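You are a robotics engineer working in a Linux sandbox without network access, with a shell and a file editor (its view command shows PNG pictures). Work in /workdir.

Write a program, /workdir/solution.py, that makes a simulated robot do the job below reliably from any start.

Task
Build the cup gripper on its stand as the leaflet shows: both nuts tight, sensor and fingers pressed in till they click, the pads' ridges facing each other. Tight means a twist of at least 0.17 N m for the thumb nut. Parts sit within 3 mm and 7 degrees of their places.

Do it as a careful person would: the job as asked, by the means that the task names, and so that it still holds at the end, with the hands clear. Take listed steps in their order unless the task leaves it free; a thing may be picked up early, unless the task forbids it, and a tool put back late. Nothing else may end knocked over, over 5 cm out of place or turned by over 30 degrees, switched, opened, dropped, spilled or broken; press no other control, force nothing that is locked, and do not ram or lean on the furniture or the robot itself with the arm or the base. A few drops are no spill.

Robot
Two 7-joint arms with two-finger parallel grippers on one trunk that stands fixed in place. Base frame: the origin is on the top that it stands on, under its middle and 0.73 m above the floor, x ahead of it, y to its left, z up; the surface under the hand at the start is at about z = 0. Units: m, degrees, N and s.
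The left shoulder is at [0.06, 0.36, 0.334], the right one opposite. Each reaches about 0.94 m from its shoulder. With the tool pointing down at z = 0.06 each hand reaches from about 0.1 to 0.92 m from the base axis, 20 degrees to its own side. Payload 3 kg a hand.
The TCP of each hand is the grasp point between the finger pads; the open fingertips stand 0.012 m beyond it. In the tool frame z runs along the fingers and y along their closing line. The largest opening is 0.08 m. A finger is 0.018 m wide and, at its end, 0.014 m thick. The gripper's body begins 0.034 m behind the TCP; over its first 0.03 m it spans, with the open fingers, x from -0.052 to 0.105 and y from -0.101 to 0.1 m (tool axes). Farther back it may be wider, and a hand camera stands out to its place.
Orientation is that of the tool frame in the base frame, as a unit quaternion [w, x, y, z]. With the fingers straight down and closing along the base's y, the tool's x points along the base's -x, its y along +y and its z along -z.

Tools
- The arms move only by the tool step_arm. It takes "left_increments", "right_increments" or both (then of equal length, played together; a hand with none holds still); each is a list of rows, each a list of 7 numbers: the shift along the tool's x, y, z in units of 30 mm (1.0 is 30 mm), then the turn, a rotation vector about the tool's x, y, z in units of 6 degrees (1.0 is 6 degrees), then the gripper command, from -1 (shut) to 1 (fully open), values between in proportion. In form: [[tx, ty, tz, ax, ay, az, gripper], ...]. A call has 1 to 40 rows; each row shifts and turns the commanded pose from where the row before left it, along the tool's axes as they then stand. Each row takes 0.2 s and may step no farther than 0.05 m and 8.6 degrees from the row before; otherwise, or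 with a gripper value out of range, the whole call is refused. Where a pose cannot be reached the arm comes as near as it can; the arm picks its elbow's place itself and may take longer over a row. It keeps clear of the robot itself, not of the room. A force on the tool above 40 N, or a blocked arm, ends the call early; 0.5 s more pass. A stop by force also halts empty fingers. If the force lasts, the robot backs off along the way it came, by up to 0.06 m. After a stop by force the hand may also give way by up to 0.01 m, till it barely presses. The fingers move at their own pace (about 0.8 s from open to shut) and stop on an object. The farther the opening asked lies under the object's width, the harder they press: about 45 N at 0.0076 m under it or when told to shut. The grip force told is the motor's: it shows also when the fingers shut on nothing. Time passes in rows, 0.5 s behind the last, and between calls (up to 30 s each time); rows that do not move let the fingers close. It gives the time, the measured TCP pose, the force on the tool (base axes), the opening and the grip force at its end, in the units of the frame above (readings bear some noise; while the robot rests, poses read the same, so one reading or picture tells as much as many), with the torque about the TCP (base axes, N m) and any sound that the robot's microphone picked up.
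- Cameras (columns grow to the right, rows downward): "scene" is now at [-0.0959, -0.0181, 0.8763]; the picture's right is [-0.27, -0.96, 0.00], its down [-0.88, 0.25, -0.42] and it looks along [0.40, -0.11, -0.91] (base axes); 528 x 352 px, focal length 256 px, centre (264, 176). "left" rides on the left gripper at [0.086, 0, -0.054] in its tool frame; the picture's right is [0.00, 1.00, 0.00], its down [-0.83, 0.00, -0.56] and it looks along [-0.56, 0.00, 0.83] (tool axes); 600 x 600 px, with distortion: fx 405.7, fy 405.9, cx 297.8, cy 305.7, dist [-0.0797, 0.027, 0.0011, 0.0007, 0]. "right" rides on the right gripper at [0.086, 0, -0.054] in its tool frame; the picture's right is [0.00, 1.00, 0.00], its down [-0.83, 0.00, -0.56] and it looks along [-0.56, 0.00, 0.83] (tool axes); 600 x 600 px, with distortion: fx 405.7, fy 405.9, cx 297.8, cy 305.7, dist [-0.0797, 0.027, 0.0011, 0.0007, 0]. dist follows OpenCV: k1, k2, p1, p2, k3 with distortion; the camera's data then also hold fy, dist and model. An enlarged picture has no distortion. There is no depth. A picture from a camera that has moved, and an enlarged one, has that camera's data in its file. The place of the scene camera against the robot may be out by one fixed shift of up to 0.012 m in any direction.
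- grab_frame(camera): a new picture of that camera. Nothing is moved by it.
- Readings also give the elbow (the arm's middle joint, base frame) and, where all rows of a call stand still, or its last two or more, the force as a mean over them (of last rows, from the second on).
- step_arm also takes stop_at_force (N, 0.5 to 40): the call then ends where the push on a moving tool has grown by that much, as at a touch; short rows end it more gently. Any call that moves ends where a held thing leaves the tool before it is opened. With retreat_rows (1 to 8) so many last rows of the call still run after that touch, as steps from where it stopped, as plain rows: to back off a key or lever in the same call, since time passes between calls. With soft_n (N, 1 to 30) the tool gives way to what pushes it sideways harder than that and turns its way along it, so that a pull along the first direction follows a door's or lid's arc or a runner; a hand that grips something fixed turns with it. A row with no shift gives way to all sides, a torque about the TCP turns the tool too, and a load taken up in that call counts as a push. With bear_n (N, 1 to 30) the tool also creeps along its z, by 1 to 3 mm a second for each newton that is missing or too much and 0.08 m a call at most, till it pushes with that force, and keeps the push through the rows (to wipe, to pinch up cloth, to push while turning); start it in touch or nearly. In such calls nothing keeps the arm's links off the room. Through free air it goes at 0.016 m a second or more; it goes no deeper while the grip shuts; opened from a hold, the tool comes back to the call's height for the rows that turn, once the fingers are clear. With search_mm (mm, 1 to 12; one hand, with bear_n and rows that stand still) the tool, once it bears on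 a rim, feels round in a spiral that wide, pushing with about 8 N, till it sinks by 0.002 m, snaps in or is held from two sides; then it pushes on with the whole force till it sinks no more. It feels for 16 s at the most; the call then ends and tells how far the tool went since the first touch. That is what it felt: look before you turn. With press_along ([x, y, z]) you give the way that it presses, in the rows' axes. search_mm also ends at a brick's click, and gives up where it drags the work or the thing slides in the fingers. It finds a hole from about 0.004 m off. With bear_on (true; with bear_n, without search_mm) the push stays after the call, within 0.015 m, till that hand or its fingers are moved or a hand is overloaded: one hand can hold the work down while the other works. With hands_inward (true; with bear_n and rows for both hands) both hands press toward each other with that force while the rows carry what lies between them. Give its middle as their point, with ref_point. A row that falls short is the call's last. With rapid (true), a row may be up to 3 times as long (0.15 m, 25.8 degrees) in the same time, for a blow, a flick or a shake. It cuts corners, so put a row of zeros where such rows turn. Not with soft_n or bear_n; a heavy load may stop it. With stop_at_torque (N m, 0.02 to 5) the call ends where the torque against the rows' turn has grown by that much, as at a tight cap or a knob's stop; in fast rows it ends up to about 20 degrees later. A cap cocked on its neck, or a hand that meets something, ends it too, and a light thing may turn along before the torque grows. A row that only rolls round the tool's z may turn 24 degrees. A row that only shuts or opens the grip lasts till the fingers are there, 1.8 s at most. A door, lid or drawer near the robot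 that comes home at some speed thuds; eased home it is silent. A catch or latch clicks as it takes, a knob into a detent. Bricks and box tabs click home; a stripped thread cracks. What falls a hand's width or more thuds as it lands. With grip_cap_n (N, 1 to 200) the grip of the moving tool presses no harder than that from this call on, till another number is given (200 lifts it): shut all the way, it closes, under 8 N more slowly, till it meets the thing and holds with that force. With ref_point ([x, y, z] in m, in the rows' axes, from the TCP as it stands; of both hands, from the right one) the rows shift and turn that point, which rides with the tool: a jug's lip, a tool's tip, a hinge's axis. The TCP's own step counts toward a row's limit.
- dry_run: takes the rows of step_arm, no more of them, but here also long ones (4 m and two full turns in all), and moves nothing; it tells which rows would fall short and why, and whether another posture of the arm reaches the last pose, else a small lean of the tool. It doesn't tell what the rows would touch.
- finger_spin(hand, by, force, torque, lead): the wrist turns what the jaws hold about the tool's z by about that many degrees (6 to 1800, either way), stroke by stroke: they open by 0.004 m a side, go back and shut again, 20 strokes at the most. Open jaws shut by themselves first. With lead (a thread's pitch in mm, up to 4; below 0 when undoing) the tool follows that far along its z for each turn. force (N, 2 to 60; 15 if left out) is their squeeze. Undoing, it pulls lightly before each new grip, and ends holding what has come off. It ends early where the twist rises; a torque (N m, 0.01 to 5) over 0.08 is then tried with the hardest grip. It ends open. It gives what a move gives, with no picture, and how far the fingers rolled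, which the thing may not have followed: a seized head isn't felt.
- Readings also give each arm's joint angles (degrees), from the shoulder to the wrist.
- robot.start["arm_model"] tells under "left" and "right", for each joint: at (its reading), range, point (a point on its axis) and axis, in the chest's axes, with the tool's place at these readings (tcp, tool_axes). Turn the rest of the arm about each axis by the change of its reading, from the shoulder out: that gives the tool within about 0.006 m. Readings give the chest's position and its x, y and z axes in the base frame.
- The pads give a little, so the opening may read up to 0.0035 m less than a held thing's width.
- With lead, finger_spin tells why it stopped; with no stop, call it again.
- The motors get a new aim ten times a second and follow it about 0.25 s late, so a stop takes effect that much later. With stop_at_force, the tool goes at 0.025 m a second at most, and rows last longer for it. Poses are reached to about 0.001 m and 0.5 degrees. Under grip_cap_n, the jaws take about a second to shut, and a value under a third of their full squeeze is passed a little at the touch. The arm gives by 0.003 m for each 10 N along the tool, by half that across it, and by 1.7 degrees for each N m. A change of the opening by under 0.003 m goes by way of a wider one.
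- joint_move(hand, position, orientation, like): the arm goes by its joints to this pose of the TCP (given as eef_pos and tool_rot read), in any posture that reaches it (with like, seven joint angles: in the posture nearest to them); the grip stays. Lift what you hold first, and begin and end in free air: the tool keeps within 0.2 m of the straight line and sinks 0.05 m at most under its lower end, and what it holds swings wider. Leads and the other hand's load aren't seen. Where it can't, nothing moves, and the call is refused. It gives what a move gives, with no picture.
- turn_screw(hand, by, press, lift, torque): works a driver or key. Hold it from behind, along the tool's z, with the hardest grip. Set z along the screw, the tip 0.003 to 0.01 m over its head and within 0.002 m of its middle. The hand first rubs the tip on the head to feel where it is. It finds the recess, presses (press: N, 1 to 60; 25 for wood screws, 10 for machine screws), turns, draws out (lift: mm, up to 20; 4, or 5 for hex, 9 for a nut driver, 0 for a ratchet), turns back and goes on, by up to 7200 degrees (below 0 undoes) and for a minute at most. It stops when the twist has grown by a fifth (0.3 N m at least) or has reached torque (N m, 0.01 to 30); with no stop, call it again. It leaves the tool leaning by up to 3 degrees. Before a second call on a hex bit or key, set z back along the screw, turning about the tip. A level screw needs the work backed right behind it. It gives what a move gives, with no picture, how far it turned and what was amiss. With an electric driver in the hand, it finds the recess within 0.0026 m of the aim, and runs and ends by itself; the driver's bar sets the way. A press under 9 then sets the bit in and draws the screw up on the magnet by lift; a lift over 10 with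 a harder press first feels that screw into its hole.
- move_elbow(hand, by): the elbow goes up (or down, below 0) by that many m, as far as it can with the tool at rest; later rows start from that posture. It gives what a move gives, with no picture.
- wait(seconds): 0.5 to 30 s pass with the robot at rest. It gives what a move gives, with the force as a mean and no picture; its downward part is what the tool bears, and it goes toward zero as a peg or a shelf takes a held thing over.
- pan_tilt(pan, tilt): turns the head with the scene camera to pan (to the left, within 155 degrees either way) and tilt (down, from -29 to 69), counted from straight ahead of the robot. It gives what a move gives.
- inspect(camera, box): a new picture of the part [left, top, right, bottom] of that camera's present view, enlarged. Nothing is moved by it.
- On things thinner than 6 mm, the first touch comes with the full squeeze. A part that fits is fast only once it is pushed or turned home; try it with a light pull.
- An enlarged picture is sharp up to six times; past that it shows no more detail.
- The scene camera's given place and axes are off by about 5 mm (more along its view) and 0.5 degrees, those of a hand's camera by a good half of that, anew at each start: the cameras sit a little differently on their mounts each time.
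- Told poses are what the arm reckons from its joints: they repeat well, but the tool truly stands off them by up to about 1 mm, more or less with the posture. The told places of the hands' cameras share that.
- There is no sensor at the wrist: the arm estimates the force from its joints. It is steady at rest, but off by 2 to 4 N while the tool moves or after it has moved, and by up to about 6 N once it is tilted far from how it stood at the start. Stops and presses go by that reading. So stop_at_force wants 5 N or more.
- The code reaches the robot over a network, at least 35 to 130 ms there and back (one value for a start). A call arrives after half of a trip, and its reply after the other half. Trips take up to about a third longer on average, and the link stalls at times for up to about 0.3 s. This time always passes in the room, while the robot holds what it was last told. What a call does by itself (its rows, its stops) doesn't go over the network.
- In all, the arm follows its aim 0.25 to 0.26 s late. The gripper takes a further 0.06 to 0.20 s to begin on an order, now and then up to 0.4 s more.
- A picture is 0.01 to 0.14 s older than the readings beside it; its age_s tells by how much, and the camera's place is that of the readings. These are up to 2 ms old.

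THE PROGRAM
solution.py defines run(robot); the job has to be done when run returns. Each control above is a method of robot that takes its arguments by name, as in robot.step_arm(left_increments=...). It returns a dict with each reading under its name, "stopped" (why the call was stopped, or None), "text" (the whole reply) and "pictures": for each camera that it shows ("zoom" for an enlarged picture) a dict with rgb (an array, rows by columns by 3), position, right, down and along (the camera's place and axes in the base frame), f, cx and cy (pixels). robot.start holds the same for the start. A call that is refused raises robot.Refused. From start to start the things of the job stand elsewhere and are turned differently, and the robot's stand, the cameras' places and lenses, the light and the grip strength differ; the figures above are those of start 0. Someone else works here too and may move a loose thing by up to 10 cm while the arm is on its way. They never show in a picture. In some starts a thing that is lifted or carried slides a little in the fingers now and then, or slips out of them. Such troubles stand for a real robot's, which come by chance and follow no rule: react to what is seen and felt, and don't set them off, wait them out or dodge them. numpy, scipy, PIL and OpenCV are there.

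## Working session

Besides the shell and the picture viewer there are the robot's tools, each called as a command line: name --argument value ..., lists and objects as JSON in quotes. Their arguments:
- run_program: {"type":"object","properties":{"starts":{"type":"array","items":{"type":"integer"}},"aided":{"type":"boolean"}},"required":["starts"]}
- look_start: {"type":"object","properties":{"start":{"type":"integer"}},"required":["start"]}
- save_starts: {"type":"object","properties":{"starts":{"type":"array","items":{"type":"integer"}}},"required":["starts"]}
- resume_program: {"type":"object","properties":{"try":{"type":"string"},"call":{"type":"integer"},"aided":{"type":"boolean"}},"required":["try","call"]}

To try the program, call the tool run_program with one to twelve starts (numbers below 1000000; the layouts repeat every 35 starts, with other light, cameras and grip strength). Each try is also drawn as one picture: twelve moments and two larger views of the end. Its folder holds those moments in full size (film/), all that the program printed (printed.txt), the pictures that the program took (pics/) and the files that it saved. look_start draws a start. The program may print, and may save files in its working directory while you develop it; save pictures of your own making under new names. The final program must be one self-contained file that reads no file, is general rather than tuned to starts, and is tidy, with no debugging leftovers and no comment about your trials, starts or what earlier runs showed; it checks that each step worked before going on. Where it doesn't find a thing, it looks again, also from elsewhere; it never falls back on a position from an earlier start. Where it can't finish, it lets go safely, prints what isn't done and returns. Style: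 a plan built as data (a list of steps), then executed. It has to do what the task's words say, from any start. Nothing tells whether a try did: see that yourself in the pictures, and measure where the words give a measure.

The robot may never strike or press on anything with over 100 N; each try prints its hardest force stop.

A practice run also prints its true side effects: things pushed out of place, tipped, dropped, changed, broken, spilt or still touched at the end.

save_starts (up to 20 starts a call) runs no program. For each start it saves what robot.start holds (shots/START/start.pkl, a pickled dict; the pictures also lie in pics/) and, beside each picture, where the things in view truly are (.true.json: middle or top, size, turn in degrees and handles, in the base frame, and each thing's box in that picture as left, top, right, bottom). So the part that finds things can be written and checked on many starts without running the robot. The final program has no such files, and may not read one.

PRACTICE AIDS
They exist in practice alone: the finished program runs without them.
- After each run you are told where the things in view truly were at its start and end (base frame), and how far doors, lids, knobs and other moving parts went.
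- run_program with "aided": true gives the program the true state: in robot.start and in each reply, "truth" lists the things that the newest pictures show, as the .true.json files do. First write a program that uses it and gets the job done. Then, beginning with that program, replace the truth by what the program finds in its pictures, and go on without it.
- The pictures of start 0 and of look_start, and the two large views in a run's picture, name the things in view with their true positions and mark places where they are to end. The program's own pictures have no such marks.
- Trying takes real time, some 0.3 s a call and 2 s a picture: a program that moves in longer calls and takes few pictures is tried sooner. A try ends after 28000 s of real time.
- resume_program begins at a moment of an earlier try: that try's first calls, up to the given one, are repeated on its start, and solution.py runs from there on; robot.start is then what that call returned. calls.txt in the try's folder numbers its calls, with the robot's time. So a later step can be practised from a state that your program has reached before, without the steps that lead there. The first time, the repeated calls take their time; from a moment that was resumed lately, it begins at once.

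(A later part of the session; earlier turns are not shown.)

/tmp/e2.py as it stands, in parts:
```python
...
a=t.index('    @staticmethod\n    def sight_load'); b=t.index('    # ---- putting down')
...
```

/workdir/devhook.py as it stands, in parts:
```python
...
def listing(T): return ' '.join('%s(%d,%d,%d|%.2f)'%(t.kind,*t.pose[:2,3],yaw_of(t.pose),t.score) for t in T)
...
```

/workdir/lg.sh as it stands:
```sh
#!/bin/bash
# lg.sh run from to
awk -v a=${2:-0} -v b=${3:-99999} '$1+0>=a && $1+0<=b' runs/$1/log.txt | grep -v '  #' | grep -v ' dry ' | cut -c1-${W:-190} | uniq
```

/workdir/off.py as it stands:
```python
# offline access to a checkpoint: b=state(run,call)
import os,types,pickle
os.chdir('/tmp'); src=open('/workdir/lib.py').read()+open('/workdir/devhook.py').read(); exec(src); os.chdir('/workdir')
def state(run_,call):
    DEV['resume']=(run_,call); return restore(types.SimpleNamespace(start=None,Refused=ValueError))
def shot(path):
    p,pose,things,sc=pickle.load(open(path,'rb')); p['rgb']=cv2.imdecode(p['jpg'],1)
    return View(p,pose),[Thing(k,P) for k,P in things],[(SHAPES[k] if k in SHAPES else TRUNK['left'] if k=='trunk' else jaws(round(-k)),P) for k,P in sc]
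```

View /workdir/runs/033_start204/film.png

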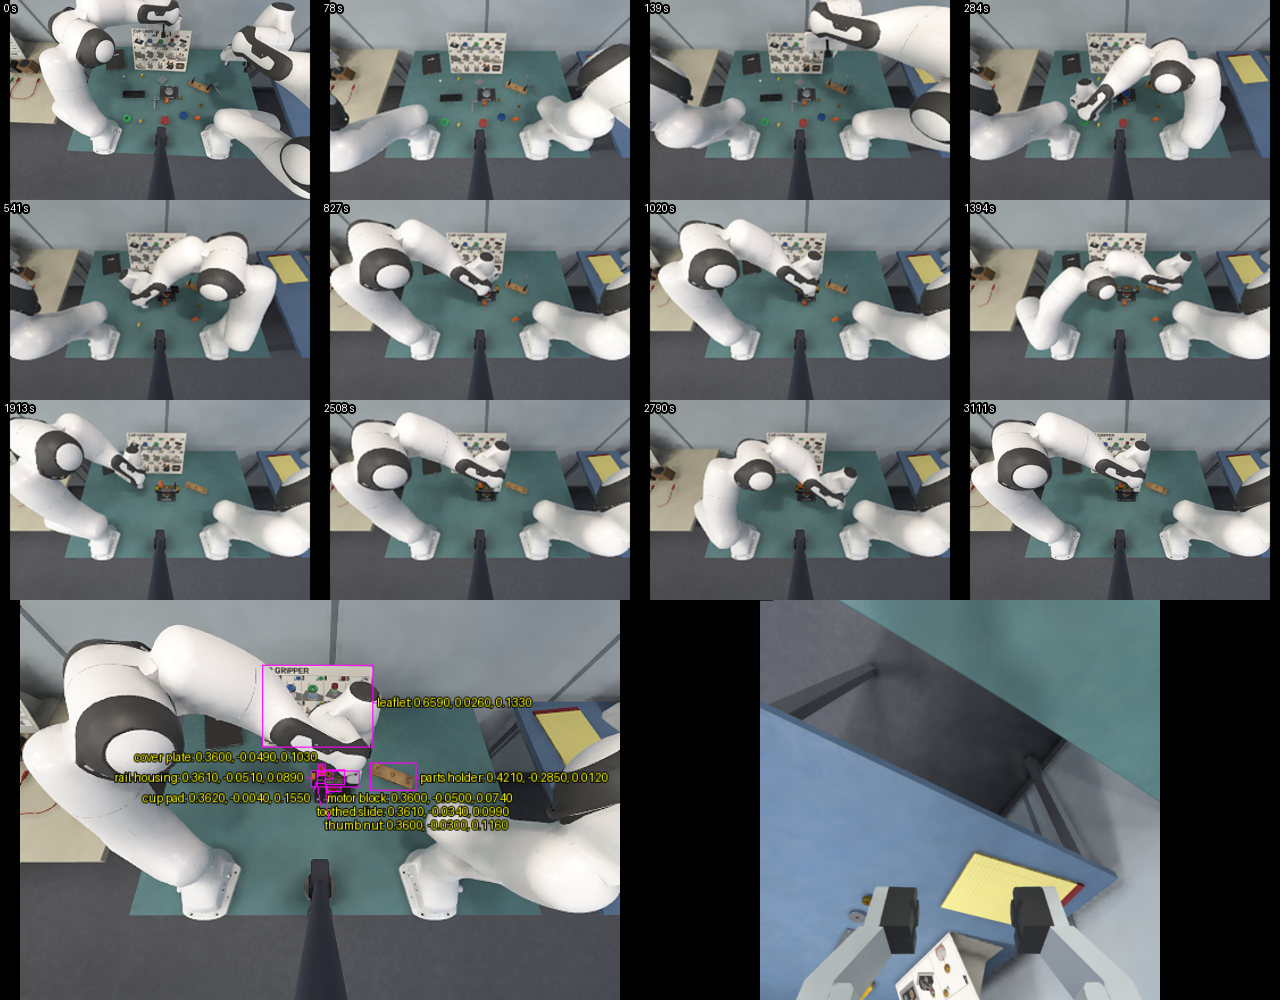

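```bash
cd /workdir; ./lg.sh 033_start204 1660 2140 | head -120; grep -i pad runs/033_start204/truth.txt | head -50
```

```text
1662   seat [ 0.13  0.77 -0.17 -0.12 -0.17 -0.14] 0.88 stand [360.2  -50.32  -0.08  90.  ]
1662 == checkpoint pad call 1349
1662 grasp left pad(162,-244,-162|0.76) [163 -244 26 yaw -162 tilt -22] 0 45.0 103
1674   close 0.98 [-0.38 -0.13  0.28 -0.    0.    0.4 ] 0.87
1676   took shut [ 0.77  0.    0.03 -0.    0.    0.4 ] w 30.8 bias [-1.07  0.    0.35  0.04  1.47 -0.  ] 0.82
1680   load [-0.03  0.01 -0.04  0.03  0.3   0.  ] 0.77
1680   fitting [ 50.   0. 138. 180.] 0.0 23
1684 FORCED DROP way pad [415.67  13.86 256.52]
1685    EXTRA step_arm {'heard': 'thud, thud'}
1687 SETBACK the left hand was stopped on its way
1708   located pad(397,3,89|0.00) [ 0.17 -0.15  0.97 13.65] 3 [415.95  13.57   0.   415.95  13.57 135.  ] 1
1724   located pad(642,318,-77|0.59) [ 0.88 -0.42  0.22 14.2 ] 3 [680.86 361.44   0.   483.52 131.02 135.  ] 3
1724 == checkpoint pad call 1405
1724 grasp left pad(282,-35,81|0.50) [282 -32 25 yaw -8 tilt -12] 0 38.0 92
1745   close 0.9 [ 0.03 -0.4  -0.55 -0.    0.   -0.03] 0.9
1747   took shut [ 0.76  0.09  0.02 -0.01 -0.    0.7 ] w 21.1 bias [ 0.09  0.1   0.12 -0.23 -0.24  0.08] 0.88
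1750   load [ 0.38  0.04 -0.25 -0.07 -0.12 -0.06] 0.89
1750   load [ 0.38  0.03 -0.26 -0.08 -0.13 -0.06] 0.89
1750   put pad(318,152,-67|0.60) [-0.  0.  1.  0.] [320 151 26 yaw -157 tilt -12]
1757   load [-0.2   0.08 -0.01 -0.09 -0.09 -0.04] 0.8
1766 == checkpoint pad call 1437
1766 grasp right pad(318,152,-67|0.60) [318 152 24 yaw 112 tilt 0] 0 45.0 97
1792   close 0.86 [-0.04  0.    0.01  0.    0.    0.05] 0.86
1795   took shut [-0.81 -0.02  0.03  0.   -0.    0.02] w 30.8 bias [ 0.01 -0.08  0.62  0.01  0.91  0.14] 0.81
1798   load [ 0.14  0.05 -0.27 -0.02 -0.78 -0.08] 0.89
1798   fitting [ 50.   0. 138. 180.] 0.0 0
1801   load [ 0.15  0.04 -0.28 -0.02 -0.67 -0.12] 0.88
1805   load [ 0.15  0.05 -0.19  0.03 -0.24 -0.13] 0.84
1805   sight finger [360.18 -49.76  -0.3   89.82] off seat [-0.03  0.61 -0.1 ] 0.81
1806    miss [-0.11 -0.05  0.29]
1808   entered [-0.11  0.35 24.89] [-0.4  0.1  0.6]
1810   lowered [-0.31  0.25  0.79] [ 0.7 -0.2  0. ]
1811 == checkpoint lowered call 1471
1813    bore 8 [ 0.42  0.65 -1.41] [0.8 0.9 5.5] 
1818   seat [ 0.28  1.44 -0.52  0.08 -0.01  0.26] 0.81 stand [359.94 -50.    -0.08  89.86]
1818 == checkpoint pad call 1477
1818 grasp left pad(642,318,-77|2.00) [650 328 37 yaw -53 tilt 0] 0 48.100000000000136 127
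1838   close 0.8 [-0.15  0.27 -0.05 -0.13 -0.12  0.01] 0.34
1841   took shut [-1.56 -1.51  0.71 -3.46  2.55 -1.03] w 33.8 bias [-0.09  0.28  0.03 -0.05  0.14 -0.3 ] 0.54
1845   load [-0.22 -0.05  0.19 -0.05 -0.03  0.1 ] 0.52
1845   load [-0.2  -0.05  0.2  -0.06 -0.12  0.11] 0.52
1845   put pad(395,158,-54|0.60) [ 1.  -0.   0.   8.5] [414 160 27 yaw -115 tilt -26]
1849   load [-0.19 -0.03  0.14  0.03 -0.39  0.06] 0.48
1856    stop left stopped in row 7 (left hand): the force on the tool changed by as much as was asked; the commanded pose now li [-1.5   0.03 -4.07  0.1   0.17  0.33]
1859 == checkpoint pad call 1508
1859 grasp left pad(395,158,-54|0.60) [415 146 15 yaw 151 tilt -12] 0 45.0 68
1873   close 0.85 [ 0.17  0.01 -0.58  0.15  0.   -0.  ] 0.9
1876   took shut [ 0.02 -0.13  0.   -0.28  0.    0.  ] w 30.8 bias [-0.1  -0.02  0.45 -0.04  0.72  0.14] 0.89
1879   load [-0.23 -0.06  0.05  0.05  0.08 -0.08] 0.96
1879   load [-0.25 -0.04  0.07  0.05  0.05 -0.02] 0.96
1879   put pad(440,146,100|0.60) [ 0. -0.  1.  0.] [439 151 30 yaw 100 tilt 57]
1896   load [-0.03 -0.08 -0.03 -0.05  0.21 -0.08] 0.97
1904 == checkpoint pad call 1541
1904 grasp left pad(440,146,100|0.60) [440 146 24 yaw -79 tilt 0] 0 45.0 59
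1920   close 0.96 [-0.22  0.09 -0.5  -0.    0.   -0.1 ] 0.76
1922   took shut [ 0.32  0.06  0.   -0.    0.   -0.11] w 30.8 bias [-0.17 -0.02  0.12 -0.09  0.39 -0.03] 0.72
1926   load [-0.23 -0.02 -0.11 -0.05 -0.84  0.09] 0.83
1926   fitting [-50.   0. 138.   0.] 0.0 0
1929   load [-0.23  0.02 -0.18 -0.01 -0.97 -0.07] 0.81
1933   load [-0.23 -0.02 -0.16 -0.05 -0.92  0.07] 0.8
1933   sight finger [360.12 -50.33  -0.2   89.85] off seat [-1.25  0.18 -0.2 ] 0.87
1935    miss [ 1.07 -0.2  -0.03]
1937   entered [ 1.07 -0.7  30.07] [0.9 1.7 8.8]
1938    stop left stopped in row 3 (left hand): the force on the tool changed by as much as was asked; the commanded pose now li [ -0.65   1.18 -29.87   0.09  -0.46  -0.08]
1938   lowered [ 1.17 -0.6  30.17] [ 0.1 -0.6  1.2]
1955    EXTRA step_arm {'the left tool went since the first touch': [0.0005, -0.002, 0.0001]}
1955    bore 10 [ 0.3 -2.1  0. ] [1.1 3.6 5.6] 
1955   searched [ 1.47 -2.7  30.17] [1.1 3.6 5.6]
1955 SETBACK not lowered
1956   fitting [-50.   0. 138.   0.] 0.0 0
1961   load [-0.2  -0.03 -0.15 -0.02 -0.83  0.05] 0.82
1965   load [-0.21 -0.03 -0.11 -0.05 -0.76  0.09] 0.77
1965   sight finger [359.79 -50.47  -0.27  89.96] off seat [ 1.77  0.   -0.25] 0.84
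1966    miss [-0.78 -0.21 -0.27]
1968   entered [-0.28 -0.91 29.83] [-1.6  0.8  9.9]
1969    stop left stopped in row 3 (left hand): the force on the tool changed by as much as was asked; the commanded pose now li [ -0.97   0.11 -29.73   0.06   0.04   0.63]
1969   lowered [ 0.12 -0.91 30.03] [ 0.2 -0.8  2.4]
1987    EXTRA step_arm {'the left tool went since the first touch': [0.0015, 0.0001, 0.0]}
1987    bore 10 [1.2 0.3 0.1] [-1.3  1.4  6.3] 
1987   searched [ 1.32 -0.61 30.13] [-1.3  1.4  6.3]
1987 SETBACK not lowered
1988   fitting [-50.   0. 138.   0.] 0.0 0
1990   load [-0.22 -0.02 -0.14 -0.01 -0.81  0.03] 0.82
1993   load [-0.22 -0.03 -0.1  -0.05 -0.73  0.07] 0.77
1993   sight finger [360.05 -50.27  -0.26  89.8 ] off seat [ 3.81 -0.28  0.12] 0.84
1995    miss [ 0.6   0.31 -0.06]
1997   entered [ 0.5  -0.19 30.34] [-2.7  1.7 11.1]
1998    stop left stopped in row 3 (left hand): the force on the tool changed by as much as was asked; the commanded pose now li [ -0.14   0.8  -30.14  -0.16  -0.07   0.84]
1998   lowered [ 0.8  -0.09 30.44] [-0.1 -0.1  1.9]
2015    EXTRA step_arm {'the left tool went since the first touch': [-0.0008, -0.0022, 0.0001]}
2015    bore 10 [-1.  -2.2 -0.1] [2.1 1.  7.9] 
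2015   searched [-0.2  -2.29 30.34] [2.1 1.  7.9]
2015 SETBACK not lowered
2016   fitting [-50.   0. 138.   0.] 0.0 0
2021   load [-0.2  -0.04 -0.16 -0.   -0.81  0.06] 0.83
2025   load [-0.2  -0.04 -0.13 -0.04 -0.76  0.07] 0.78
2025   sight finger [359.72 -50.6   -0.22  89.99] off seat [ 2.16  0.75 -0.35] 0.82
2026    miss [-0.07  0.05 -0.52]
2028   entered [ 0.23 -0.95 29.98] [-2.4  2.4 10.5]
2029    stop left stopped in row 3 (left hand): the force on the tool changed by as much as was asked; the commanded pose now li [ -0.51   0.11 -29.78   0.03  -0.46  -0.41]
2029   lowered [ 0.13 -0.45 30.08] [0.3 1.  1.3]
2046    EXTRA step_arm {'the left tool went since the first touch': [-0.0006, -0.0017, 0.0]}
2046    bore 10 [-0.8 -1.4  0.1] [1.7 2.2 5.6] 
2046   searched [-0.67 -1.85 30.18] [1.7 2.2 5.6]
2046 SETBACK not lowered
2047   fitting [-50.   0. 138.   0.] 0.0 0
2049   load [-0.21 -0.03 -0.16  0.   -0.85  0.03] 0.83
2053   load [-0.2  -0.03 -0.13 -0.02 -0.72  0.05] 0.77
2053   sight finger [360.08 -50.37  -0.26  89.79] off seat [ 2.49  0.42 -0.21] 0.82
2054    miss [-0.55  0.07 -0.68]
2055   entered [-0.15 -0.73 30.22] [-0.9  1.  10.4]
2057    stop left stopped in row 3 (left hand): the force on the tool changed by as much as was asked; the commanded pose now li [ -0.59   0.15 -30.02   0.48  -0.21  -1.28]
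2057   lowered [ 0.15 -0.53 30.32] [0.  0.1 0.6]
2073    EXTRA step_arm {'the left tool went since the first touch': [-0.0011, -0.0017, 0.0]}
2073    bore 10 [-1.  -2.  -0.2] [1.9 0.9 5. ] 
2073   searched [-0.85 -2.53 30.12] [1.9 0.9 5. ]
2073 SETBACK not lowered
2076   load [-0.24  0.   -0.12  0.01 -0.7  -0.09] 0.79
2076   put pad(289,-243,89|0.60) [-0. -0.  1.  0.] [290 -243 24 yaw -90 tilt 0]
2079   load [-0.26 -0.04 -0.15 -0.04 -0.88  0.05] 0.83
   1 cup pad [283. -31.  17.] -98.0 0
   1 cup pad [ 161. -246.   17.] 18.0 0
1677 cup pad [ 161. -246.   23.] 18.0 0
1679 cup pad [ 186. -238.   89.] 18.0 0
1684 cup pad [416.  15. 256.] 90.0 0
1685 cup pad [549. 240.  42.] 112.0 57
1686 cup pad [656. 327.  20.] 102.0 101
1748 cup pad [283. -30.  23.] -97.0 0
1749 cup pad [268. -28.  91.] -97.0 0
1756 cup pad [333. 156.  91.] 113.0 1
1759 cup pad [323. 151.  35.] 113.0 1
1760 cup pad [320. 150.  23.] 113.0 0
1762 cup pad [320. 149.  17.] 113.0 0
1796 cup pad [320. 149.  23.] 113.0 0
1797 cup pad [321. 149.  93.] 113.0 0
1800 cup pad [416.  -5. 215.] 90.0 0
1803 cup pad [361.  -4. 202.] 90.0 0
1804 cup pad [360.  -4. 192.] 90.0 0
1806 cup pad [361.  -4. 188.] 90.0 0
1808 cup pad [361.  -4. 181.] 90.0 0
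1810 cup pad [361.  -4. 157.] 90.0 0
1842 cup pad [655. 326.  26.] 107.0 99
1843 cup pad [655. 326.  96.] 107.0 99
1848 cup pad [422. 175.  81.] -47.0 97
1853 cup pad [411. 151.  29.] -46.0 97
1854 cup pad [409. 146.  18.] -46.0 97
1857 cup pad [411. 145.  12.] 160.0 90
1877 cup pad [411. 145.  18.] 142.0 90
1878 cup pad [424. 141.  87.] -26.0 90
1879 cup pad [424. 141.  86.] -25.0 90
1888 cup pad [388. 177.  77.] -144.0 100
1895 cup pad [429. 209.  66.] -80.0 161
1896 cup pad [429. 209.  67.] -80.0 161
1898 cup pad [438. 160.  36.] -80.0 161
1899 cup pad [440. 151.  30.] -80.0 161
1901 cup pad [440. 150.  23.] -80.0 161
1902 cup pad [439. 156.  17.] -80.0 180
1924 cup pad [439. 156.  23.] -80.0 180
1925 cup pad [439. 156.  93.] -80.0 180
1928 cup pad [415. -96. 215.] -90.0 180
1931 cup pad [361. -96. 202.] -90.0 179
1932 cup pad [361. -97. 192.] -90.0 179
1935 cup pad [361. -98. 187.] -90.0 180
1937 cup pad [361. -99. 185.] -90.0 179
1956 cup pad [358. -98. 197.] -91.0 180
1958 cup pad [305. -96. 213.] -91.0 180
1966 cup pad [359. -95. 186.] -91.0 180
1988 cup pad [360. -93. 197.] -91.0 180
1989 cup pad [416. -97. 213.] -91.0 180
1995 cup pad [361. -93. 187.] -91.0 180
```

```bash
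cd /workdir; ./lg.sh 033_start213 225 548 | head -130; grep -i disc runs/033_start213/truth.txt | head -40
```

```text
 226   load [-0.05 -0.    0.02 -0.05  0.1  -0.02] 0.98
 226   fitting [ 0.  0. 28.  0.] 40.0 80
 231 FORCED DROP beside disc [414.31 101.49 150.94]
 232    EXTRA step_arm {'heard': 'thud'}
 235 SETBACK the disc slipped out
 262   located disc(414,107,96|0.76) [-0.04  0.48  0.88 14.04] 3 [414.82 101.67   0.   414.82 101.67 135.  ] 3
 262 == checkpoint disc call 188
 262 grasp right disc(414,107,96|2.00) [421 108 28 yaw 159 tilt -12] 0 72.0 127
 280   close 0.93 [-0.08  0.08 -0.06  0.07  0.07 -0.01] 0.98
 283   took shut [-0.88 -0.72  0.44  1.5   2.06  3.19] w 56.9 bias [-0.04 -0.03  0.06  0.2  -0.04  0.03] 0.53
 287   load [-0.02  0.03 -0.03 -0.15  0.02 -0.02] 0.49
 287   fitting [ 0.  0. 28.  0.] 40.0 95
 290   load [-0.14 -0.02  0.11 -0.03 -0.14 -0.05] 0.48
 294   load [-0.01  0.02 -0.04 -0.14 -0.15 -0.03] 0.46
 294   sight stand [359.27 100.5    0.15  90.28] off seat [ 0.03  0.04 -0.07] 0.8
 296    miss [0.67 0.44 2.51]
 296 SETBACK not lowered
 297   fitting [ 0.  0. 28.  0.] 40.0 95
 299   load [-0.01 -0.04 -0.05 -0.12 -0.02  0.02] 0.46
 304   load [-0.05  0.01 -0.07 -0.13 -0.04 -0.05] 0.48
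 304   sight stand [359.28 100.48  -0.05  90.38] off seat [ 0.    0.03 -0.  ] 0.79
 306    miss [0.85 0.78 2.71]
 306 SETBACK not lowered
 307   fitting [ 0.  0. 28.  0.] 40.0 95
 309   load [-0.07 -0.06 -0.02 -0.12 -0.03 -0.02] 0.5
 313   load [-0.01  0.01 -0.05 -0.13 -0.16 -0.05] 0.45
 313   sight stand [359.38 100.34   0.09  90.35] off seat [0.01 0.05 0.03] 0.78
 315    miss [0.16 0.93 2.87]
 315 SETBACK not lowered
 316   fitting [ 0.  0. 28.  0.] 40.0 95
 318   load [-0.05 -0.03  0.1  -0.08 -0.3  -0.01] 0.46
 323   load [-0.02  0.02 -0.04 -0.12 -0.16 -0.03] 0.45
 323   sight stand [359.23 100.46   0.1   90.33] off seat [ 0.03  0.08 -0.02] 0.82
 324    miss [0.64 0.47 2.66]
 324 SETBACK not lowered
 326   fitting [ 0.  0. 28.  0.] 40.0 95
 328   load [-0.03 -0.04  0.   -0.06 -0.2  -0.03] 0.42
 333   load [ 0.03  0.   -0.03 -0.09 -0.37 -0.03] 0.47
 333   sight stand [359.45 100.41   0.12  90.34] off seat [ 0.    0.02 -0.01] 0.82
 335    miss [-0.33  0.45  2.74]
 335 SETBACK not lowered
 337   load [ 0.04  0.01 -0.03 -0.02 -0.35 -0.01] 0.45
 337   put disc(350,-180,59|0.60) [ 0.  -0.   1.  -0.3] [349 -179 15 yaw 116 tilt 12]
 342   load [ 0.04 -0.04 -0.2  -0.16 -0.15 -0.02] 0.49
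 346    stop right stopped in row 1 (right hand): the force on the tool changed by as much as was asked; the commanded pose now l [-0.13  0.19 -1.23 -0.09 -0.02 -0.25]
 348   put disc(350,-180,29|0.60) [ 0.  -0.   1.  -0.3] [350 -179 15 yaw 86 tilt 12]
 351   load [-0.02 -0.02 -0.08 -0.16 -0.14 -0.02] 0.47
 356    stop right stopped in row 1 (right hand): the force on the tool changed by as much as was asked; the commanded pose now l [ 0.53 -0.04 -0.88  0.3   0.08 -0.05]
 358   put disc(350,-180,0|0.60) [ 0.  -0.   1.  -0.3] [350 -179 15 yaw 56 tilt 12]
 361   load [ 0.07 -0.06 -0.24 -0.11 -0.41 -0.01] 0.49
 367    stop right stopped in row 3 (right hand): the force on the tool changed by as much as was asked; the commanded pose now l [ 1.42 -0.06 -7.95  0.22 -0.11  0.27]
 368   put disc(350,-180,-30|0.60) [ 0.  -0.   1.  -0.3] [350 -179 15 yaw 26 tilt 12]
 372   load [ 0.03 -0.03 -0.13 -0.15 -0.08 -0.  ] 0.48
 376    stop right stopped in row 1 (right hand): the force on the tool changed by as much as was asked; the commanded pose now l [ 0.05  0.68 -1.6  -0.28  0.29 -0.22]
 378 SETBACK no place was found for the disc
 380 == checkpoint disc call 296
 380   fitting [ 0.  0. 28.  0.] 40.0 95
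 385   load [ 0.06 -0.03 -0.09 -0.04 -0.36  0.01] 0.46
 390   load [-0.01 -0.02 -0.1  -0.07 -0.45 -0.01] 0.47
 390   sight stand [359.6  100.52   0.12  90.33] off seat [ 0.03  0.02 -0.06] 0.78
 392    miss [0.12 0.92 2.34]
 392 SETBACK not lowered
 393   fitting [ 0.  0. 28.  0.] 40.0 95
 395   load [ 0.07 -0.03 -0.08  0.03 -0.35 -0.01] 0.45
 400   load [ 0.08  0.01 -0.16 -0.06 -0.43  0.02] 0.44
 400   sight stand [359.25 100.53   0.02  90.31] off seat [ 0.    0.02 -0.02] 0.82
 401    miss [-0.23  0.92  2.04]
 401 SETBACK not lowered
 403   fitting [ 0.  0. 28.  0.] 40.0 95
 405   load [ 0.1  -0.05 -0.11 -0.01 -0.42  0.  ] 0.48
 409   load [ 0.03 -0.02 -0.16 -0.12 -0.45 -0.01] 0.46
 409   sight stand [359.13 100.63   0.16  90.29] off seat [ 0.02  0.04 -0.05] 0.82
 411    miss [-0.1   0.41  2.1 ]
 411 SETBACK not lowered
 412   fitting [ 0.  0. 28.  0.] 40.0 95
 414   load [ 0.06 -0.07 -0.1  -0.01 -0.5   0.02] 0.48
 419   load [ 0.05 -0.03 -0.19 -0.12 -0.51  0.02] 0.45
 419   sight stand [359.33 100.65   0.12  90.33] off seat [ 0.03  0.03 -0.03] 0.81
 420    miss [0.6  0.6  2.24]
 420 SETBACK not lowered
 422   fitting [ 0.  0. 28.  0.] 40.0 95
 424   load [ 0.   -0.06 -0.17 -0.06 -0.22  0.04] 0.48
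 428   load [ 0.07 -0.02 -0.22 -0.06 -0.46  0.01] 0.46
 428   sight stand [359.34 100.51  -0.01  90.33] off seat [ 0.01  0.02 -0.01] 0.83
 430    miss [0.18 0.54 1.97]
 431   entered [ 1.48  0.64 87.97] [ 0.7 -0.3 11.8]
 433    stop right stopped in row 3 (right hand): the force on the tool changed by as much as was asked; the commanded pose now l [ 10.89  -2.55 -45.73   0.33   0.07   0.37]
 433   lowered [ 0.78  0.04 87.37] [-0.4  0.   1.9]
 442    EXTRA step_arm {'the right tool went since the first touch': [-0.0019, -0.0006, -0.001]}
 442    bore 10 [-2.1 -0.2 -1.3] [0.6 1.2 2.6] 
 442   searched [-1.32 -0.16 86.07] [0.6 1.2 2.6]
 442 SETBACK not lowered
 445   load [ 0.05 -0.06 -0.08 -0.02 -0.03  0.03] 0.47
 445   put disc(350,-180,-60|0.60) [ 0.  -0.   1.  -0.3] [350 -180 15 yaw -3 tilt 12]
 456   load [ 0.13 -0.06 -0.13 -0.02 -0.08 -0.  ] 0.53
 461    stop right stopped in row 5 (right hand): the force on the tool changed by as much as was asked; the commanded pose now l [ 0.59  0.43 -6.6   0.27  0.25 -0.05]
 465 == checkpoint disc call 367
 465 grasp right disc(350,-180,-60|0.60) [350 -180 14 yaw 0 tilt 0] 0 72.0 90
 478   close 0.87 [ 0.07 -0.04 -0.07 -0.    0.    0.05] 0.98
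 481   took shut [ 0.09 -0.15  0.02  0.01 -0.    1.04] w 57.2 bias [-0.05  0.03  0.05 -0.04  0.45 -0.23] 0.98
 485   load [-0.18  0.03  0.12  0.05 -0.03  0.19] 0.97
 485   fitting [ 0.  0. 28.  0.] 39.0 78
 489   load [-0.22 -0.01  0.15  0.12  0.06  0.23] 0.98
 493   load [-0.2  -0.    0.15  0.13  0.06  0.2 ] 0.97
 493   sight stand [359.46 100.36  -0.06  90.41] off seat [0.   0.01 0.02] 0.88
 494    miss [ 0.21 -0.56  0.36]
 496   entered [ 0.21 -0.26 82.66] [-0.4  1.5  2.3]
 499   lowered [ 0.31  0.24 39.66] [-2.   0.2  2.9]
 500 == checkpoint lowered call 400
 504   seat [-0.18 -0.54 -0.09 -0.21  0.08 -0.41] 0.95 stand [359.53 100.65  -0.16  90.43]
 504 == checkpoint ring call 405
 504 grasp left ring(377,417,21|0.57) [377 417 14 yaw 66 tilt 0] 0 72.0 120
 530   close 0.92 [-0.02 -0.01  0.03  0.    0.    0.  ] 0.98
 533   took shut [ 0.02 -0.07  0.02  0.   -0.    0.28] w 56.9 bias [-0.05 -0.04  0.07 -0.04 -0.05  0.01] 0.97
 536   load [-0.19 -0.02  0.12  0.02  0.   -0.02] 0.96
 536   fitting [  0.   0.  40. 180.] 27.0 64
 544   load [-0.03  0.04  0.06  0.01 -0.02  0.01] 0.96
 548 FORCED DROP hover ring [360.66  99.53 126.63]
   0 adapter disc [140. 141.   6.] 174.0 0
 223 adapter disc [139. 140.  12.] 174.0 0
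 225 adapter disc [139. 141.  82.] 174.0 0
 231 adapter disc [415. 101. 151.] 90.0 0
 232 adapter disc [418. 108.  19.] 96.0 29
 282 adapter disc [418. 110.  18.] 95.0 25
 284 adapter disc [418. 110.  24.] 95.0 25
 285 adapter disc [431. 104.  93.] 95.0 25
 289 adapter disc [415. 101. 149.] 80.0 11
 292 adapter disc [359. 100. 135.] 80.0 11
 293 adapter disc [360. 100. 125.] 80.0 12
 308 adapter disc [415. 101. 150.] 80.0 11
 328 adapter disc [414. 101. 149.] 80.0 11
 341 adapter disc [ 344. -168.   79.] 49.0 14
 345 adapter disc [ 350. -178.   24.] 49.0 14
 346 adapter disc [ 350. -180.   13.] 49.0 14
 350 adapter disc [ 352. -165.   79.] 19.0 13
 355 adapter disc [ 351. -178.   23.] 19.0 13
 356 adapter disc [ 351. -181.   13.] 19.0 13
 360 adapter disc [ 359. -168.   80.] -11.0 14
 364 adapter disc [ 352. -179.   23.] -11.0 14
 370 adapter disc [ 364. -174.   79.] -41.0 14
 378 adapter disc [ 364. -175.   80.] -41.0 13
 380 adapter disc [ 363. -174.  124.] -41.0 13
 413 adapter disc [414. 101. 150.] 79.0 11
 428 adapter disc [360. 100. 126.] 79.0 11
 431 adapter disc [362. 101. 121.] 80.0 13
 433 adapter disc [362. 100. 120.] 81.0 15
 454 adapter disc [ 366. -182.   80.] -70.0 15
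 458 adapter disc [ 353. -181.   23.] -70.0 15
 462 adapter disc [ 350. -183.    6.] -73.0 0
 482 adapter disc [ 350. -182.   12.] -73.0 0
 484 adapter disc [ 350. -183.   82.] -73.0 0
 491 adapter disc [361. 100. 138.] -91.0 0
 492 adapter disc [360.  99. 128.] -91.0 0
 494 adapter disc [360.  99. 123.] -91.0 0
 496 adapter disc [361.  99. 117.] -91.0 0
 499 adapter disc [361. 100.  74.] -91.0 0
 501 adapter disc [360. 100.  34.] -91.0 0
```

```bash
cd /workdir; ./lg.sh 033_start204 585 660 | head -50; grep -n 'o[0-9]*_seat_stop\|locate_stop' runs/033_start204/log.txt; grep -i 'stop' runs/033_start204/truth.txt | tail -12; echo; ./lg.sh 033_start201 1810 1890 | head -50;  grep -n 'o[0-9]*_seat_stop\|locate_stop' runs/033_start201/log.txt; grep -i 'stop' runs/033_start201/truth.txt | tail -12
```

```text
 588   seat [-1.26  0.37  0.01 -0.1  -0.33 -0.42] 0.77 stand [360.27 -49.58  -0.16  89.73]
 588 == checkpoint stop call 484
 588 grasp right stop(125,144,-102|0.68) [125 146 24 yaw 77 tilt 0] 0 34.0 93
 599   close 0.99 [ 0.26  0.04 -0.49 -0.   -0.   -0.05] 0.96
 602   took shut [ 0.19  0.04  0.01 -0.    0.    0.09] w 19.7 bias [-0.44 -0.    0.26  0.01  0.28  0.  ] 0.98
 605   load [ 0.02 -0.01 -0.   -0.04  0.16  0.04] 0.99
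 605   fitting [72.  0. 88. -0.] 0.0 0
 609   load [-0.03 -0.01 -0.   -0.05  0.31  0.01] 0.95
 612   load [ 0.13 -0.05 -0.09 -0.01  0.33  0.04] 0.97
 612   sight rail [359.72 -49.63  -0.16  89.67] off seat [-1.02 -0.4  -0.44] 0.94
 613    miss [-0.06 -0.4   0.14]
 615   entered [ 0.04 -0.1   6.24] [ 0.8 -0.6  0.3]
 616   lowered [ 0.34 -0.1   0.34] [ 0.9 -1.  -0.1]
 617 == checkpoint lowered call 514
 622   seat [ 0.01 -0.3  -0.01  0.03  0.    0.12] 0.18 stand [360.06 -49.98  -0.05  89.84]
 622 SETBACK not in seat
 634   located stop(361,21,-91|0.66) [-0.04  0.    1.   87.85] 3 [360.3   22.51   0.   360.3   22.51 135.  ] 2
 634 == checkpoint stop call 534
 634 grasp right stop(502,167,63|0.82) [502 167 16 yaw -26 tilt 0] 0 26.0 57
 648   close 0.97 [-0.07 -0.31 -0.57 -0.   -0.   -0.07] 0.99
 650   took shut [ 0.2  -0.18  0.01  0.    0.    1.2 ] w 11.3 bias [-0.    0.5   0.29  0.11 -0.   -0.02] 0.95
 654   load [ 0.12  0.01 -0.03 -0.07  0.29  0.07] 0.98
 654   load [ 0.12  0.01 -0.03 -0.07  0.3   0.05] 0.98
 654   put stop(470,180,65|0.60) [0. 0. 1. 0.] [469 180 17 yaw -25 tilt 0]
 656   load [ 0.25  0.   -0.1  -0.03  0.33  0.03] 0.98
554: 622    # o146_seat_stop
563: 634    # o147_locate_stop
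564: 634    # o148_locate_stop
565: 634    # o149_locate_stop
640: 699    # o167_seat_stop
 653 end stop [501. 168.  87.] -116.0 0
 654 end stop [502. 168.  86.] -116.0 0
 655 end stop [470. 180.  88.] -116.0 0
 658 end stop [470. 180.  30.] -116.0 0
 659 end stop [470. 180.  17.] -116.0 0
 661 end stop [470. 180.  11.] -116.0 0
 684 end stop [ 414. -124.  140.] -91.0 0
 686 end stop [ 360. -121.  126.] -91.0 0
 687 end stop [ 361. -122.  117.] -91.0 0
 689 end stop [ 360. -121.  112.] -91.0 1
 692 end stop [ 360. -121.  105.] -91.0 1
 693 end stop [ 360. -122.   99.] -91.0 1

1830   close 0.99 [ 0.42 -0.06 -0.76  0.   -0.    0.04] 0.98
1832   took shut [ 0.12  0.1   0.01  0.   -0.01  0.94] w 19.6 bias [-0.17 -0.01  0.16  0.   -0.12 -0.03] 0.98
1836   load [ 0.15 -0.02 -0.07  0.01  0.26  0.  ] 0.99
1836   fitting [72.  0. 88. -0.] 0.0 0
1839   load [ 0.09 -0.02 -0.07  0.    0.46  0.01] 0.99
1843   load [ 0.2  -0.03 -0.11  0.01  0.46  0.  ] 0.97
1843   sight rail [309.51  -0.48  -0.1   90.04] off seat [-0.61 -0.08 -0.35] 0.66
1844    miss [ 0.5   0.12 -0.17]
1846   entered [ 0.3  -0.08  5.63] [-0.6  1.6  0.6]
1847   lowered [ 0.5  -0.28  0.03] [-0.4 -1.1  0.3]
1848 == checkpoint lowered call 1380
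1853   seat [-0.1  -0.16 -0.03  0.02 -0.01  0.09] 0.24 stand [309.8   -0.59   0.    90.08]
1853 SETBACK not in seat
1865   located stop(310,71,-91|0.70) [-0.03 -0.02  1.   87.45] 3 [309.74  71.89   0.   309.74  71.89 135.  ] 5
1865 == checkpoint cover call 1400
1865 grasp right cover(51,98,155|0.58) [79 85 16 yaw -24 tilt 45] 0 57.00000000000003 171
1876 grasp left cover(44,96,155|0.74) [72 84 16 yaw -9 tilt 24] 15 72.65744684508456 171
1200:1739    # o326_locate_stop
1201:1739    # o327_locate_stop
1202:1739    # o328_locate_stop
1322:1853    # o348_seat_stop
1331:1865    # o349_locate_stop
1332:1865    # o350_locate_stop
1333:1865    # o351_locate_stop
1797 end stop [397. 277.  57.] -51.0 5
1800 end stop [357. 246.  29.] -51.0 5
1801 end stop [349. 240.  23.] -51.0 5
1803 end stop [350. 240.  16.] -51.0 5
1804 end stop [349. 240.  11.] -52.0 0
1835 end stop [349. 240.  87.] -52.0 1
1838 end stop [366.  72. 141.] -91.0 1
1841 end stop [310.  72. 127.] -91.0 1
1842 end stop [310.  72. 117.] -91.0 1
1844 end stop [311.  71. 113.] -91.0 1
1846 end stop [311.  71. 106.] -91.0 1
1847 end stop [311.  71. 100.] -91.0 1
```

```bash
cd /workdir; ./lg.sh 033_start201 240 300 | head -30; echo ...; ./lg.sh 033_start201 388 460 | head -30;  echo ...; ./lg.sh 033_start201 515 1030 | head -130; grep -i 'rail' runs/033_start201/truth.txt | awk '$1>510' | head -60
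```

```text
 244   close 0.91 [-0.02 -0.04 -0.12  0.    0.   -0.04] 0.96
 247   took shut [0.11 0.07 0.01 0.   0.   0.09] w 57.2 bias [ 0.    0.05  0.04  0.14  0.2  -0.07] 0.96
 250    stop right stopped in row 4 (right hand): the held thing left the tool; the commanded pose is now the measured one [ 0.53  0.03  0.56  0.02  0.26 -0.36]
 250 SETBACK the ring did not come up
 288   located ring(452,268,-13|0.84) [-0.   0.   1.  -0.3] 3 [452.23 267.91   0.   452.23 267.91 135.  ] 3
 288 == checkpoint ring call 206
 288 grasp left ring(452,268,-13|2.00) [452 268 14 yaw 46 tilt 0] 0 72.0 59
...
 390 FORCED DROP beside motor [364.68   0.22 169.56]
 394 SETBACK the motor slipped out
 416   located motor(432,0,69|0.69) [-0.  -0.   1.  -0.3] 3 [364.88   0.3    0.   364.88   0.3  135.  ] 3
 416 == checkpoint motor call 301
 416 SETBACK no way to take the part was found
 416 == checkpoint motor call 301
 454 == checkpoint motor call 325
 454 grasp right motor(433,0,69|0.69) [433 0 32 yaw 9 tilt 0] 0 72.0 59
...
 518 FORCED DROP beside rail [394.78  -0.09 153.75]
 522 SETBACK the rail slipped out
 544   located rail(403,-5,89|0.31) [ 0.02 -0.04  1.    2.36] 3 [394.78  -0.09   0.   394.78  -0.09 135.  ] 6
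 565   located rail(386,-7,-90|0.34) [-0.04 -0.6  -0.8  33.41] 3 [390.69 -14.68   0.   448.58 -68.45 135.  ] 5
 599   located rail(687,488,-77|0.28) [ 0. -0. -1. 19.] 3 [602.66 476.47   0.   479.02 154.32 135.  ] 4
 614   located rail(650,664,0|0.33) [ 0.    0.05 -1.   26.65] 2 [755.12 562.67   0.   493.21 253.39 135.  ] 2
 637   located rail(530,458,-77|0.32) [-0.   -0.23 -0.97 17.02] 3 [570.39 425.39   0.   402.03 185.62 135.  ] 4
 637 == checkpoint rail call 468
 701 == checkpoint rail call 519
 701 grasp right rail(400,-3,92|0.44) [397 76 20 yaw 92 tilt 11] 0 57.00000000000006 136
 712 SETBACK the rail is not as it seemed
 731   located rail(396,-6,94|0.50) [ 0.13  0.02 -0.99 29.22] 3 [400.63  -3.74   0.   400.63  -3.74 135.  ] 3
 731 == checkpoint rail call 542
 731 grasp right rail(396,-6,94|2.00) [392 45 23 yaw -85 tilt -22] 0 57.0 159
 754   close 0.57 [ 0.78 -0.06  0.13  0.05  0.33  0.07] 0.38
 757   took shut [-0.16  1.63 -0.13  0.46  0.06 -1.12] w 51.9 bias [ 0.02 -0.03 -0.02  0.05 -0.01  0.03] 0.52
 761   load [-0.05  0.01  0.02 -0.15  0.18  0.16] 0.58
 761   load [-0.04  0.01  0.03 -0.14  0.2   0.17] 0.61
 761   put rail(325,232,-144|0.60) [ 1. -0.  0. 83.] [316 242 134 yaw -55 tilt 59]
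 773   load [-0.16  0.06  0.26 -0.04  0.08  0.07] 0.41
 773   load far [-5.46  0.06 -3.09 -0.32 -9.82  0.17] 0.6
 773   put rail(325,232,36|0.60) [ 1. -0.  0. 83.] [313 246 138 yaw -55 tilt 69]
 777   load [ 0.28  0.01 -0.15 -0.03 -0.02  0.03] 0.79
 787 == checkpoint rail call 577
 787 grasp right rail(325,232,36|0.60) [317 243 135 yaw -55 tilt 12] 0 66.0 94
 791 SETBACK the rail is not as it seemed
 852   located rail(338,206,124|0.75) [-0.    0.   -1.   16.97] 3 [320. 240.   0. 320. 240. 135.] 3
 852 == checkpoint rail call 607
 852 grasp right rail(338,206,124|2.00) [338 206 13 yaw 124 tilt 0] 0 66.0 60
 873   close 0.78 [ 0.08 -0.02 -0.09  0.    0.   -0.  ] 0.67
 876   took shut [ 0.29 -0.08 -0.01 -0.    0.    0.14] w 51.9 bias [-0.01 -0.01 -0.22  0.    0.33  0.01] 0.76
 879   load [-0.04 -0.    0.04  0.05 -0.01  0.01] 0.79
 879   load [-0.04 -0.01  0.04  0.04 -0.01  0.01] 0.79
 879   put rail(555,-398,-73|0.60) [-1.  0.  0. 83.] [556 -396 83 yaw -115 tilt 90]
 896   load [-0.12 -0.03  1.83  0.06  0.1  -0.2 ] 0.82
 896   put rail(553,-397,9|0.60) [-1.  0.  0. 83.] [553 -396 83 yaw -131 tilt 90]
 905   load [-0.03 -0.01  0.07  0.08  0.04 -0.02] 0.79
 916 == checkpoint rail call 643
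 916 grasp right rail(553,-397,9|0.60) [563 -386 135 yaw -131 tilt 11] 0 66.0 98
 933   close 0.7 [ 0.26 -0.   -0.22 -0.17  0.   -0.  ] 0.61
 936   took shut [ 0.03  0.23 -0.34  0.79  0.    0.  ] w 51.9 bias [ 0.07 -0.08 -0.41 -0.17  0.21  0.06] 0.65
 940   load [-0.    0.06 -0.04  0.07 -0.29 -0.18] 0.63
 940   load [ 0.03  0.07 -0.08  0.09 -0.32 -0.19] 0.63
 940   put rail(560,-390,47|0.60) [-0. -0.  1.  0.] [527 -425 62 yaw -132 tilt 82]
 946   load [-0.02  0.03 -0.01 -0.   -0.13  0.01] 0.74
 956 == checkpoint rail call 676
 956 grasp right rail(560,-390,47|0.60) [560 -390 16 yaw 47 tilt 0] 0 66.0 59
 972   close 0.78 [ 0.04  0.17  0.33  0.    0.   -0.03] 0.66
 975   took shut [ 0.04  0.06  0.01  0.    0.   -0.1 ] w 51.9 bias [ 0.01  0.01  0.09  0.05 -0.05  0.01] 0.76
 978   load [ 0.01  0.02 -0.07 -0.12 -0.02 -0.03] 0.78
 978   fitting [ 0.  0. 80.  0.] 0.0 0
 985   load [-0.04 -0.01 -0.05 -0.17 -0.12  0.03] 0.72
 989   load [-0.04 -0.01  0.01 -0.24 -0.04 -0.04] 0.75
 989   sight stand [309.77  -0.7   -0.22  90.15] off seat [0.05 0.04 0.05] 0.29
 990    miss [-0.05 -0.1   0.11]
 991   entered [-0.15 -0.3  30.21] [-0.6 -0.3  1.1]
 993   lowered [0.05 0.   1.01] [ 0.4 -0.4  0.1]
 994 == checkpoint lowered call 706
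 999   seat [-0.1   0.18 -0.02 -0.03  0.03 -0.21] 0.47 stand [309.65  -0.64  -0.11  90.13]
 999 == checkpoint pinion call 711
 999 grasp right pinion(251,415,5|0.42) [251 415 18 yaw 140 tilt -12] 0 30.0 105
 999 grasp right pinion(251,415,5|0.42) [251 415 18 yaw -39 tilt 12] 0 30.0 115
 999 grasp right pinion(251,415,5|0.42) [251 415 18 yaw 155 tilt -12] 0 30.0 112
1028   close 0.93 [-0.47  0.52 -0.78 -0.    0.    0.32] 0.74
 511 rail housing [355. 167.  14.] -105.0 0
 513 rail housing [355. 166.  85.] -105.0 0
 516 rail housing [396.   0. 156.] -90.0 0
 520 rail housing [397.  -6.  21.] -86.0 8
 756 rail housing [398.  -6.  21.] -86.0 8
 758 rail housing [397.  -6.  27.] -86.0 9
 760 rail housing [395.  20.  93.] -86.0 8
 770 rail housing [347. 206. 137.] 58.0 71
 772 rail housing [354. 188. 125.] 90.0 90
 776 rail housing [349. 196. 118.] 126.0 100
 780 rail housing [319. 240.  98.] 125.0 100
 781 rail housing [312. 249.  94.] 126.0 100
 783 rail housing [312. 250.  87.] 126.0 100
 785 rail housing [313. 245.  83.] 124.0 103
 786 rail housing [318. 237.  81.] 124.0 110
 787 rail housing [339. 208.  10.] 124.0 180
 877 rail housing [339. 208.  14.] 124.0 180
 878 rail housing [339. 208.  86.] 124.0 180
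 891 rail housing [ 541. -332.  340.] -37.0 104
 894 rail housing [ 531. -454.   91.] 34.0 90
 895 rail housing [ 530. -454.   90.] 10.0 90
 896 rail housing [ 530. -453.   90.] 22.0 90
 904 rail housing [ 514. -445.   90.] 23.0 90
 905 rail housing [ 514. -445.   91.] 23.0 90
 908 rail housing [ 551. -401.   92.] 25.0 90
 909 rail housing [ 560. -392.   91.] 26.0 90
 912 rail housing [ 560. -392.   84.] 22.0 90
 937 rail housing [ 560. -390.   88.] 38.0 90
 939 rail housing [ 550. -402.  157.] 14.0 90
 940 rail housing [ 550. -402.  158.] 10.0 90
 944 rail housing [ 514. -443.   57.] 48.0 20
 946 rail housing [ 515. -443.   56.] 48.0 20
 949 rail housing [ 553. -400.   49.] 48.0 20
 950 rail housing [ 560. -391.   47.] 48.0 20
 952 rail housing [ 561. -391.   40.] 48.0 20
 953 rail housing [ 557. -395.    9.] 48.0 0
 976 rail housing [ 558. -396.   14.] 48.0 0
 977 rail housing [ 557. -395.   85.] 48.0 0
 986 rail housing [310.  -1. 142.] 90.0 0
 987 rail housing [310.  -1. 132.] 90.0 0
 990 rail housing [310.   0. 128.] 90.0 0
 991 rail housing [310.  -1. 121.] 90.0 0
 993 rail housing [311.   0.  91.] 90.0 0
 995 rail housing [311.   0.  89.] 90.0 0
```

```bash
cd /workdir; export OMP_NUM_THREADS=1; ./lg.sh 033_start201 1048 1290 | head -40; cat > /tmp/t_v.py <<'E'
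import sys; sys.path.insert(0,'/workdir')
from off import *
import glob,time
sts=sorted(int(x.split('state')[1][:-4]) for x in glob.glob('/workdir/runs/033_start201/state*.pkl')); print(sts)
for c in (301,325):
    b=state('033_start201',c); print(listing(b.table.loose)); print([len(a.shunned) for a in b.arms])
E
python3 /tmp/t_v.py 2>&1 | tail
```

```text
1050 FORCED DROP beside pinion [365.02  -0.44 133.02]
1051    EXTRA step_arm {'heard': 'thud'}
1054 SETBACK the pinion slipped out
1073   located pinion(370,1,41|0.45) [-0.73 -0.43  0.53  6.8 ] 3 [365.02  -0.44   0.   365.02  -0.44 135.  ] 27
1073 == checkpoint pinion call 771
1073 SETBACK no way to take the part was found
1073 == checkpoint pinion call 771
1160   located pinion(271,-16,92|0.19) [ 0.36 -0.92  0.15  8.75] 3 [266.38 -16.19   0.   266.64  18.58 135.  ] 23
1184   located pinion(260,21,-105|0.23) [ 0.99 -0.14  0.04 15.08] 3 [254.96  53.43   0.   331.61 -21.48 135.  ] 24
1207   located pinion(368,5,-77|0.78) [-0.11 -0.66  0.75  5.05] 3 [374.24   9.29   0.   358.81 -29.4  135.  ] 20
1207 == checkpoint pinion call 870
1207 grasp left pinion(368,5,-77|2.00) [379 6 19 yaw 170 tilt -21] -15 28.649827633122246 132
1227   close 1.3 [-0.65 -0.36 -1.9  -0.54 -0.07  0.25] 0.89
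1229   took shut [-1.16 -3.18 -3.21  0.38  2.25 -3.47] w 15.0 bias [ 0.02  0.08  0.08  0.16 -0.03 -0.08] 0.76
1233   load [ 0.06 -0.   -0.07 -0.03 -0.01  0.  ] 0.7
1233   load [ 0.07  0.01 -0.07 -0.06 -0.03  0.02] 0.71
1233   put pinion(410,210,-32|0.60) [-0.  0.  1.  0.] [411 211 24 yaw -128 tilt 21]
1238   load [-0.02  0.04 -0.12 -0.04  0.54  0.05] 0.68
1247 == checkpoint pinion call 899
1247 grasp left pinion(410,210,-32|0.60) [410 210 17 yaw -122 tilt 0] 0 30.0 70
1256   close 1.33 [-0.25 -0.4  -0.81 -0.    0.   -0.18] 0.86
1259   took shut [-0.07  0.08  0.01 -0.    0.    0.1 ] w 14.8 bias [ 0.05  0.06  0.14 -0.4   0.45 -0.1 ] 0.83
1262   load [ 0.02 -0.01 -0.01  0.03 -0.03  0.08] 0.84
1262   fitting [  0.   0.  88. -45.] 6.0 12
1266   load [ 0.22  0.31  0.26 -0.19  0.19  0.17] 0.7
1270   load [ 0.19  0.27  0.19 -0.22  0.18  0.11] 0.63
1270   sight motor [310.32  -0.19  -0.14  90.06] off seat [-0.68 -0.12 -0.24] 0.32
1272    miss [ 0.46  0.21 -0.25]
1274   entered [0.26 0.31 6.15] [0.3 1.1 0.5]
1274   lowered [0.26 0.31 6.15] [0.3 1.1 0.5]
1275 == checkpoint lowered call 928
1279   seat [-0.01 -0.14  0.07 -0.01 -0.03  0.  ] 0.54 stand [310.03   0.11  -0.03  90.1 ]
1279 == checkpoint slide call 933
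1279 grasp left slide(394,-113,164|0.66) [395 -114 27 yaw -15 tilt 24] 0 43.0 114
[122, 169, 206, 248, 253, 301, 325, 356, 361, 468, 519, 542, 577, 607, 643, 676, 706, 711, 771, 870, 899, 928, 933, 973, 1002, 1032, 1037, 1097, 1131, 1163, 1201, 1231, 1236, 1283, 1346, 1380, 1400, 1462, 1500, 1505]
rail(355,164,74|0.55) slide(393,-115,163|0.62) pad(408,27,-158|0.73) holder(356,-253,100|0.47) cover(46,96,155|0.63) finger(345,-191,100|0.63) pad(199,-351,153|0.69) notebook(600,456,102|0.37) finger(366,-314,102|0.60) slide(198,-67,97|0.54) stop(529,314,119|0.70) sensor(488,-246,0|0.65) nut(241,76,0|0.65) stop(105,235,170|0.63) nut(200,-199,0|0.62) pinion(251,418,12|0.53)
[0, 0]
slide(393,-115,165|0.61) pad(199,-351,151|0.70) finger(366,-314,102|0.61) holder(356,-254,100|0.60) rail(355,164,74|0.56) nut(200,-199,0|0.60) motor(433,0,69|0.69) cover(46,95,155|0.62) sensor(489,-245,0|0.75) notebook(600,456,102|0.37) finger(346,-192,100|0.60) stop(105,234,177|0.71) stop(529,314,119|0.70) slide(198,-67,96|0.52) nut(241,75,0|0.67) pinion(251,418,12|0.53) pad(410,84,23|0.27)
[0, 0]
```

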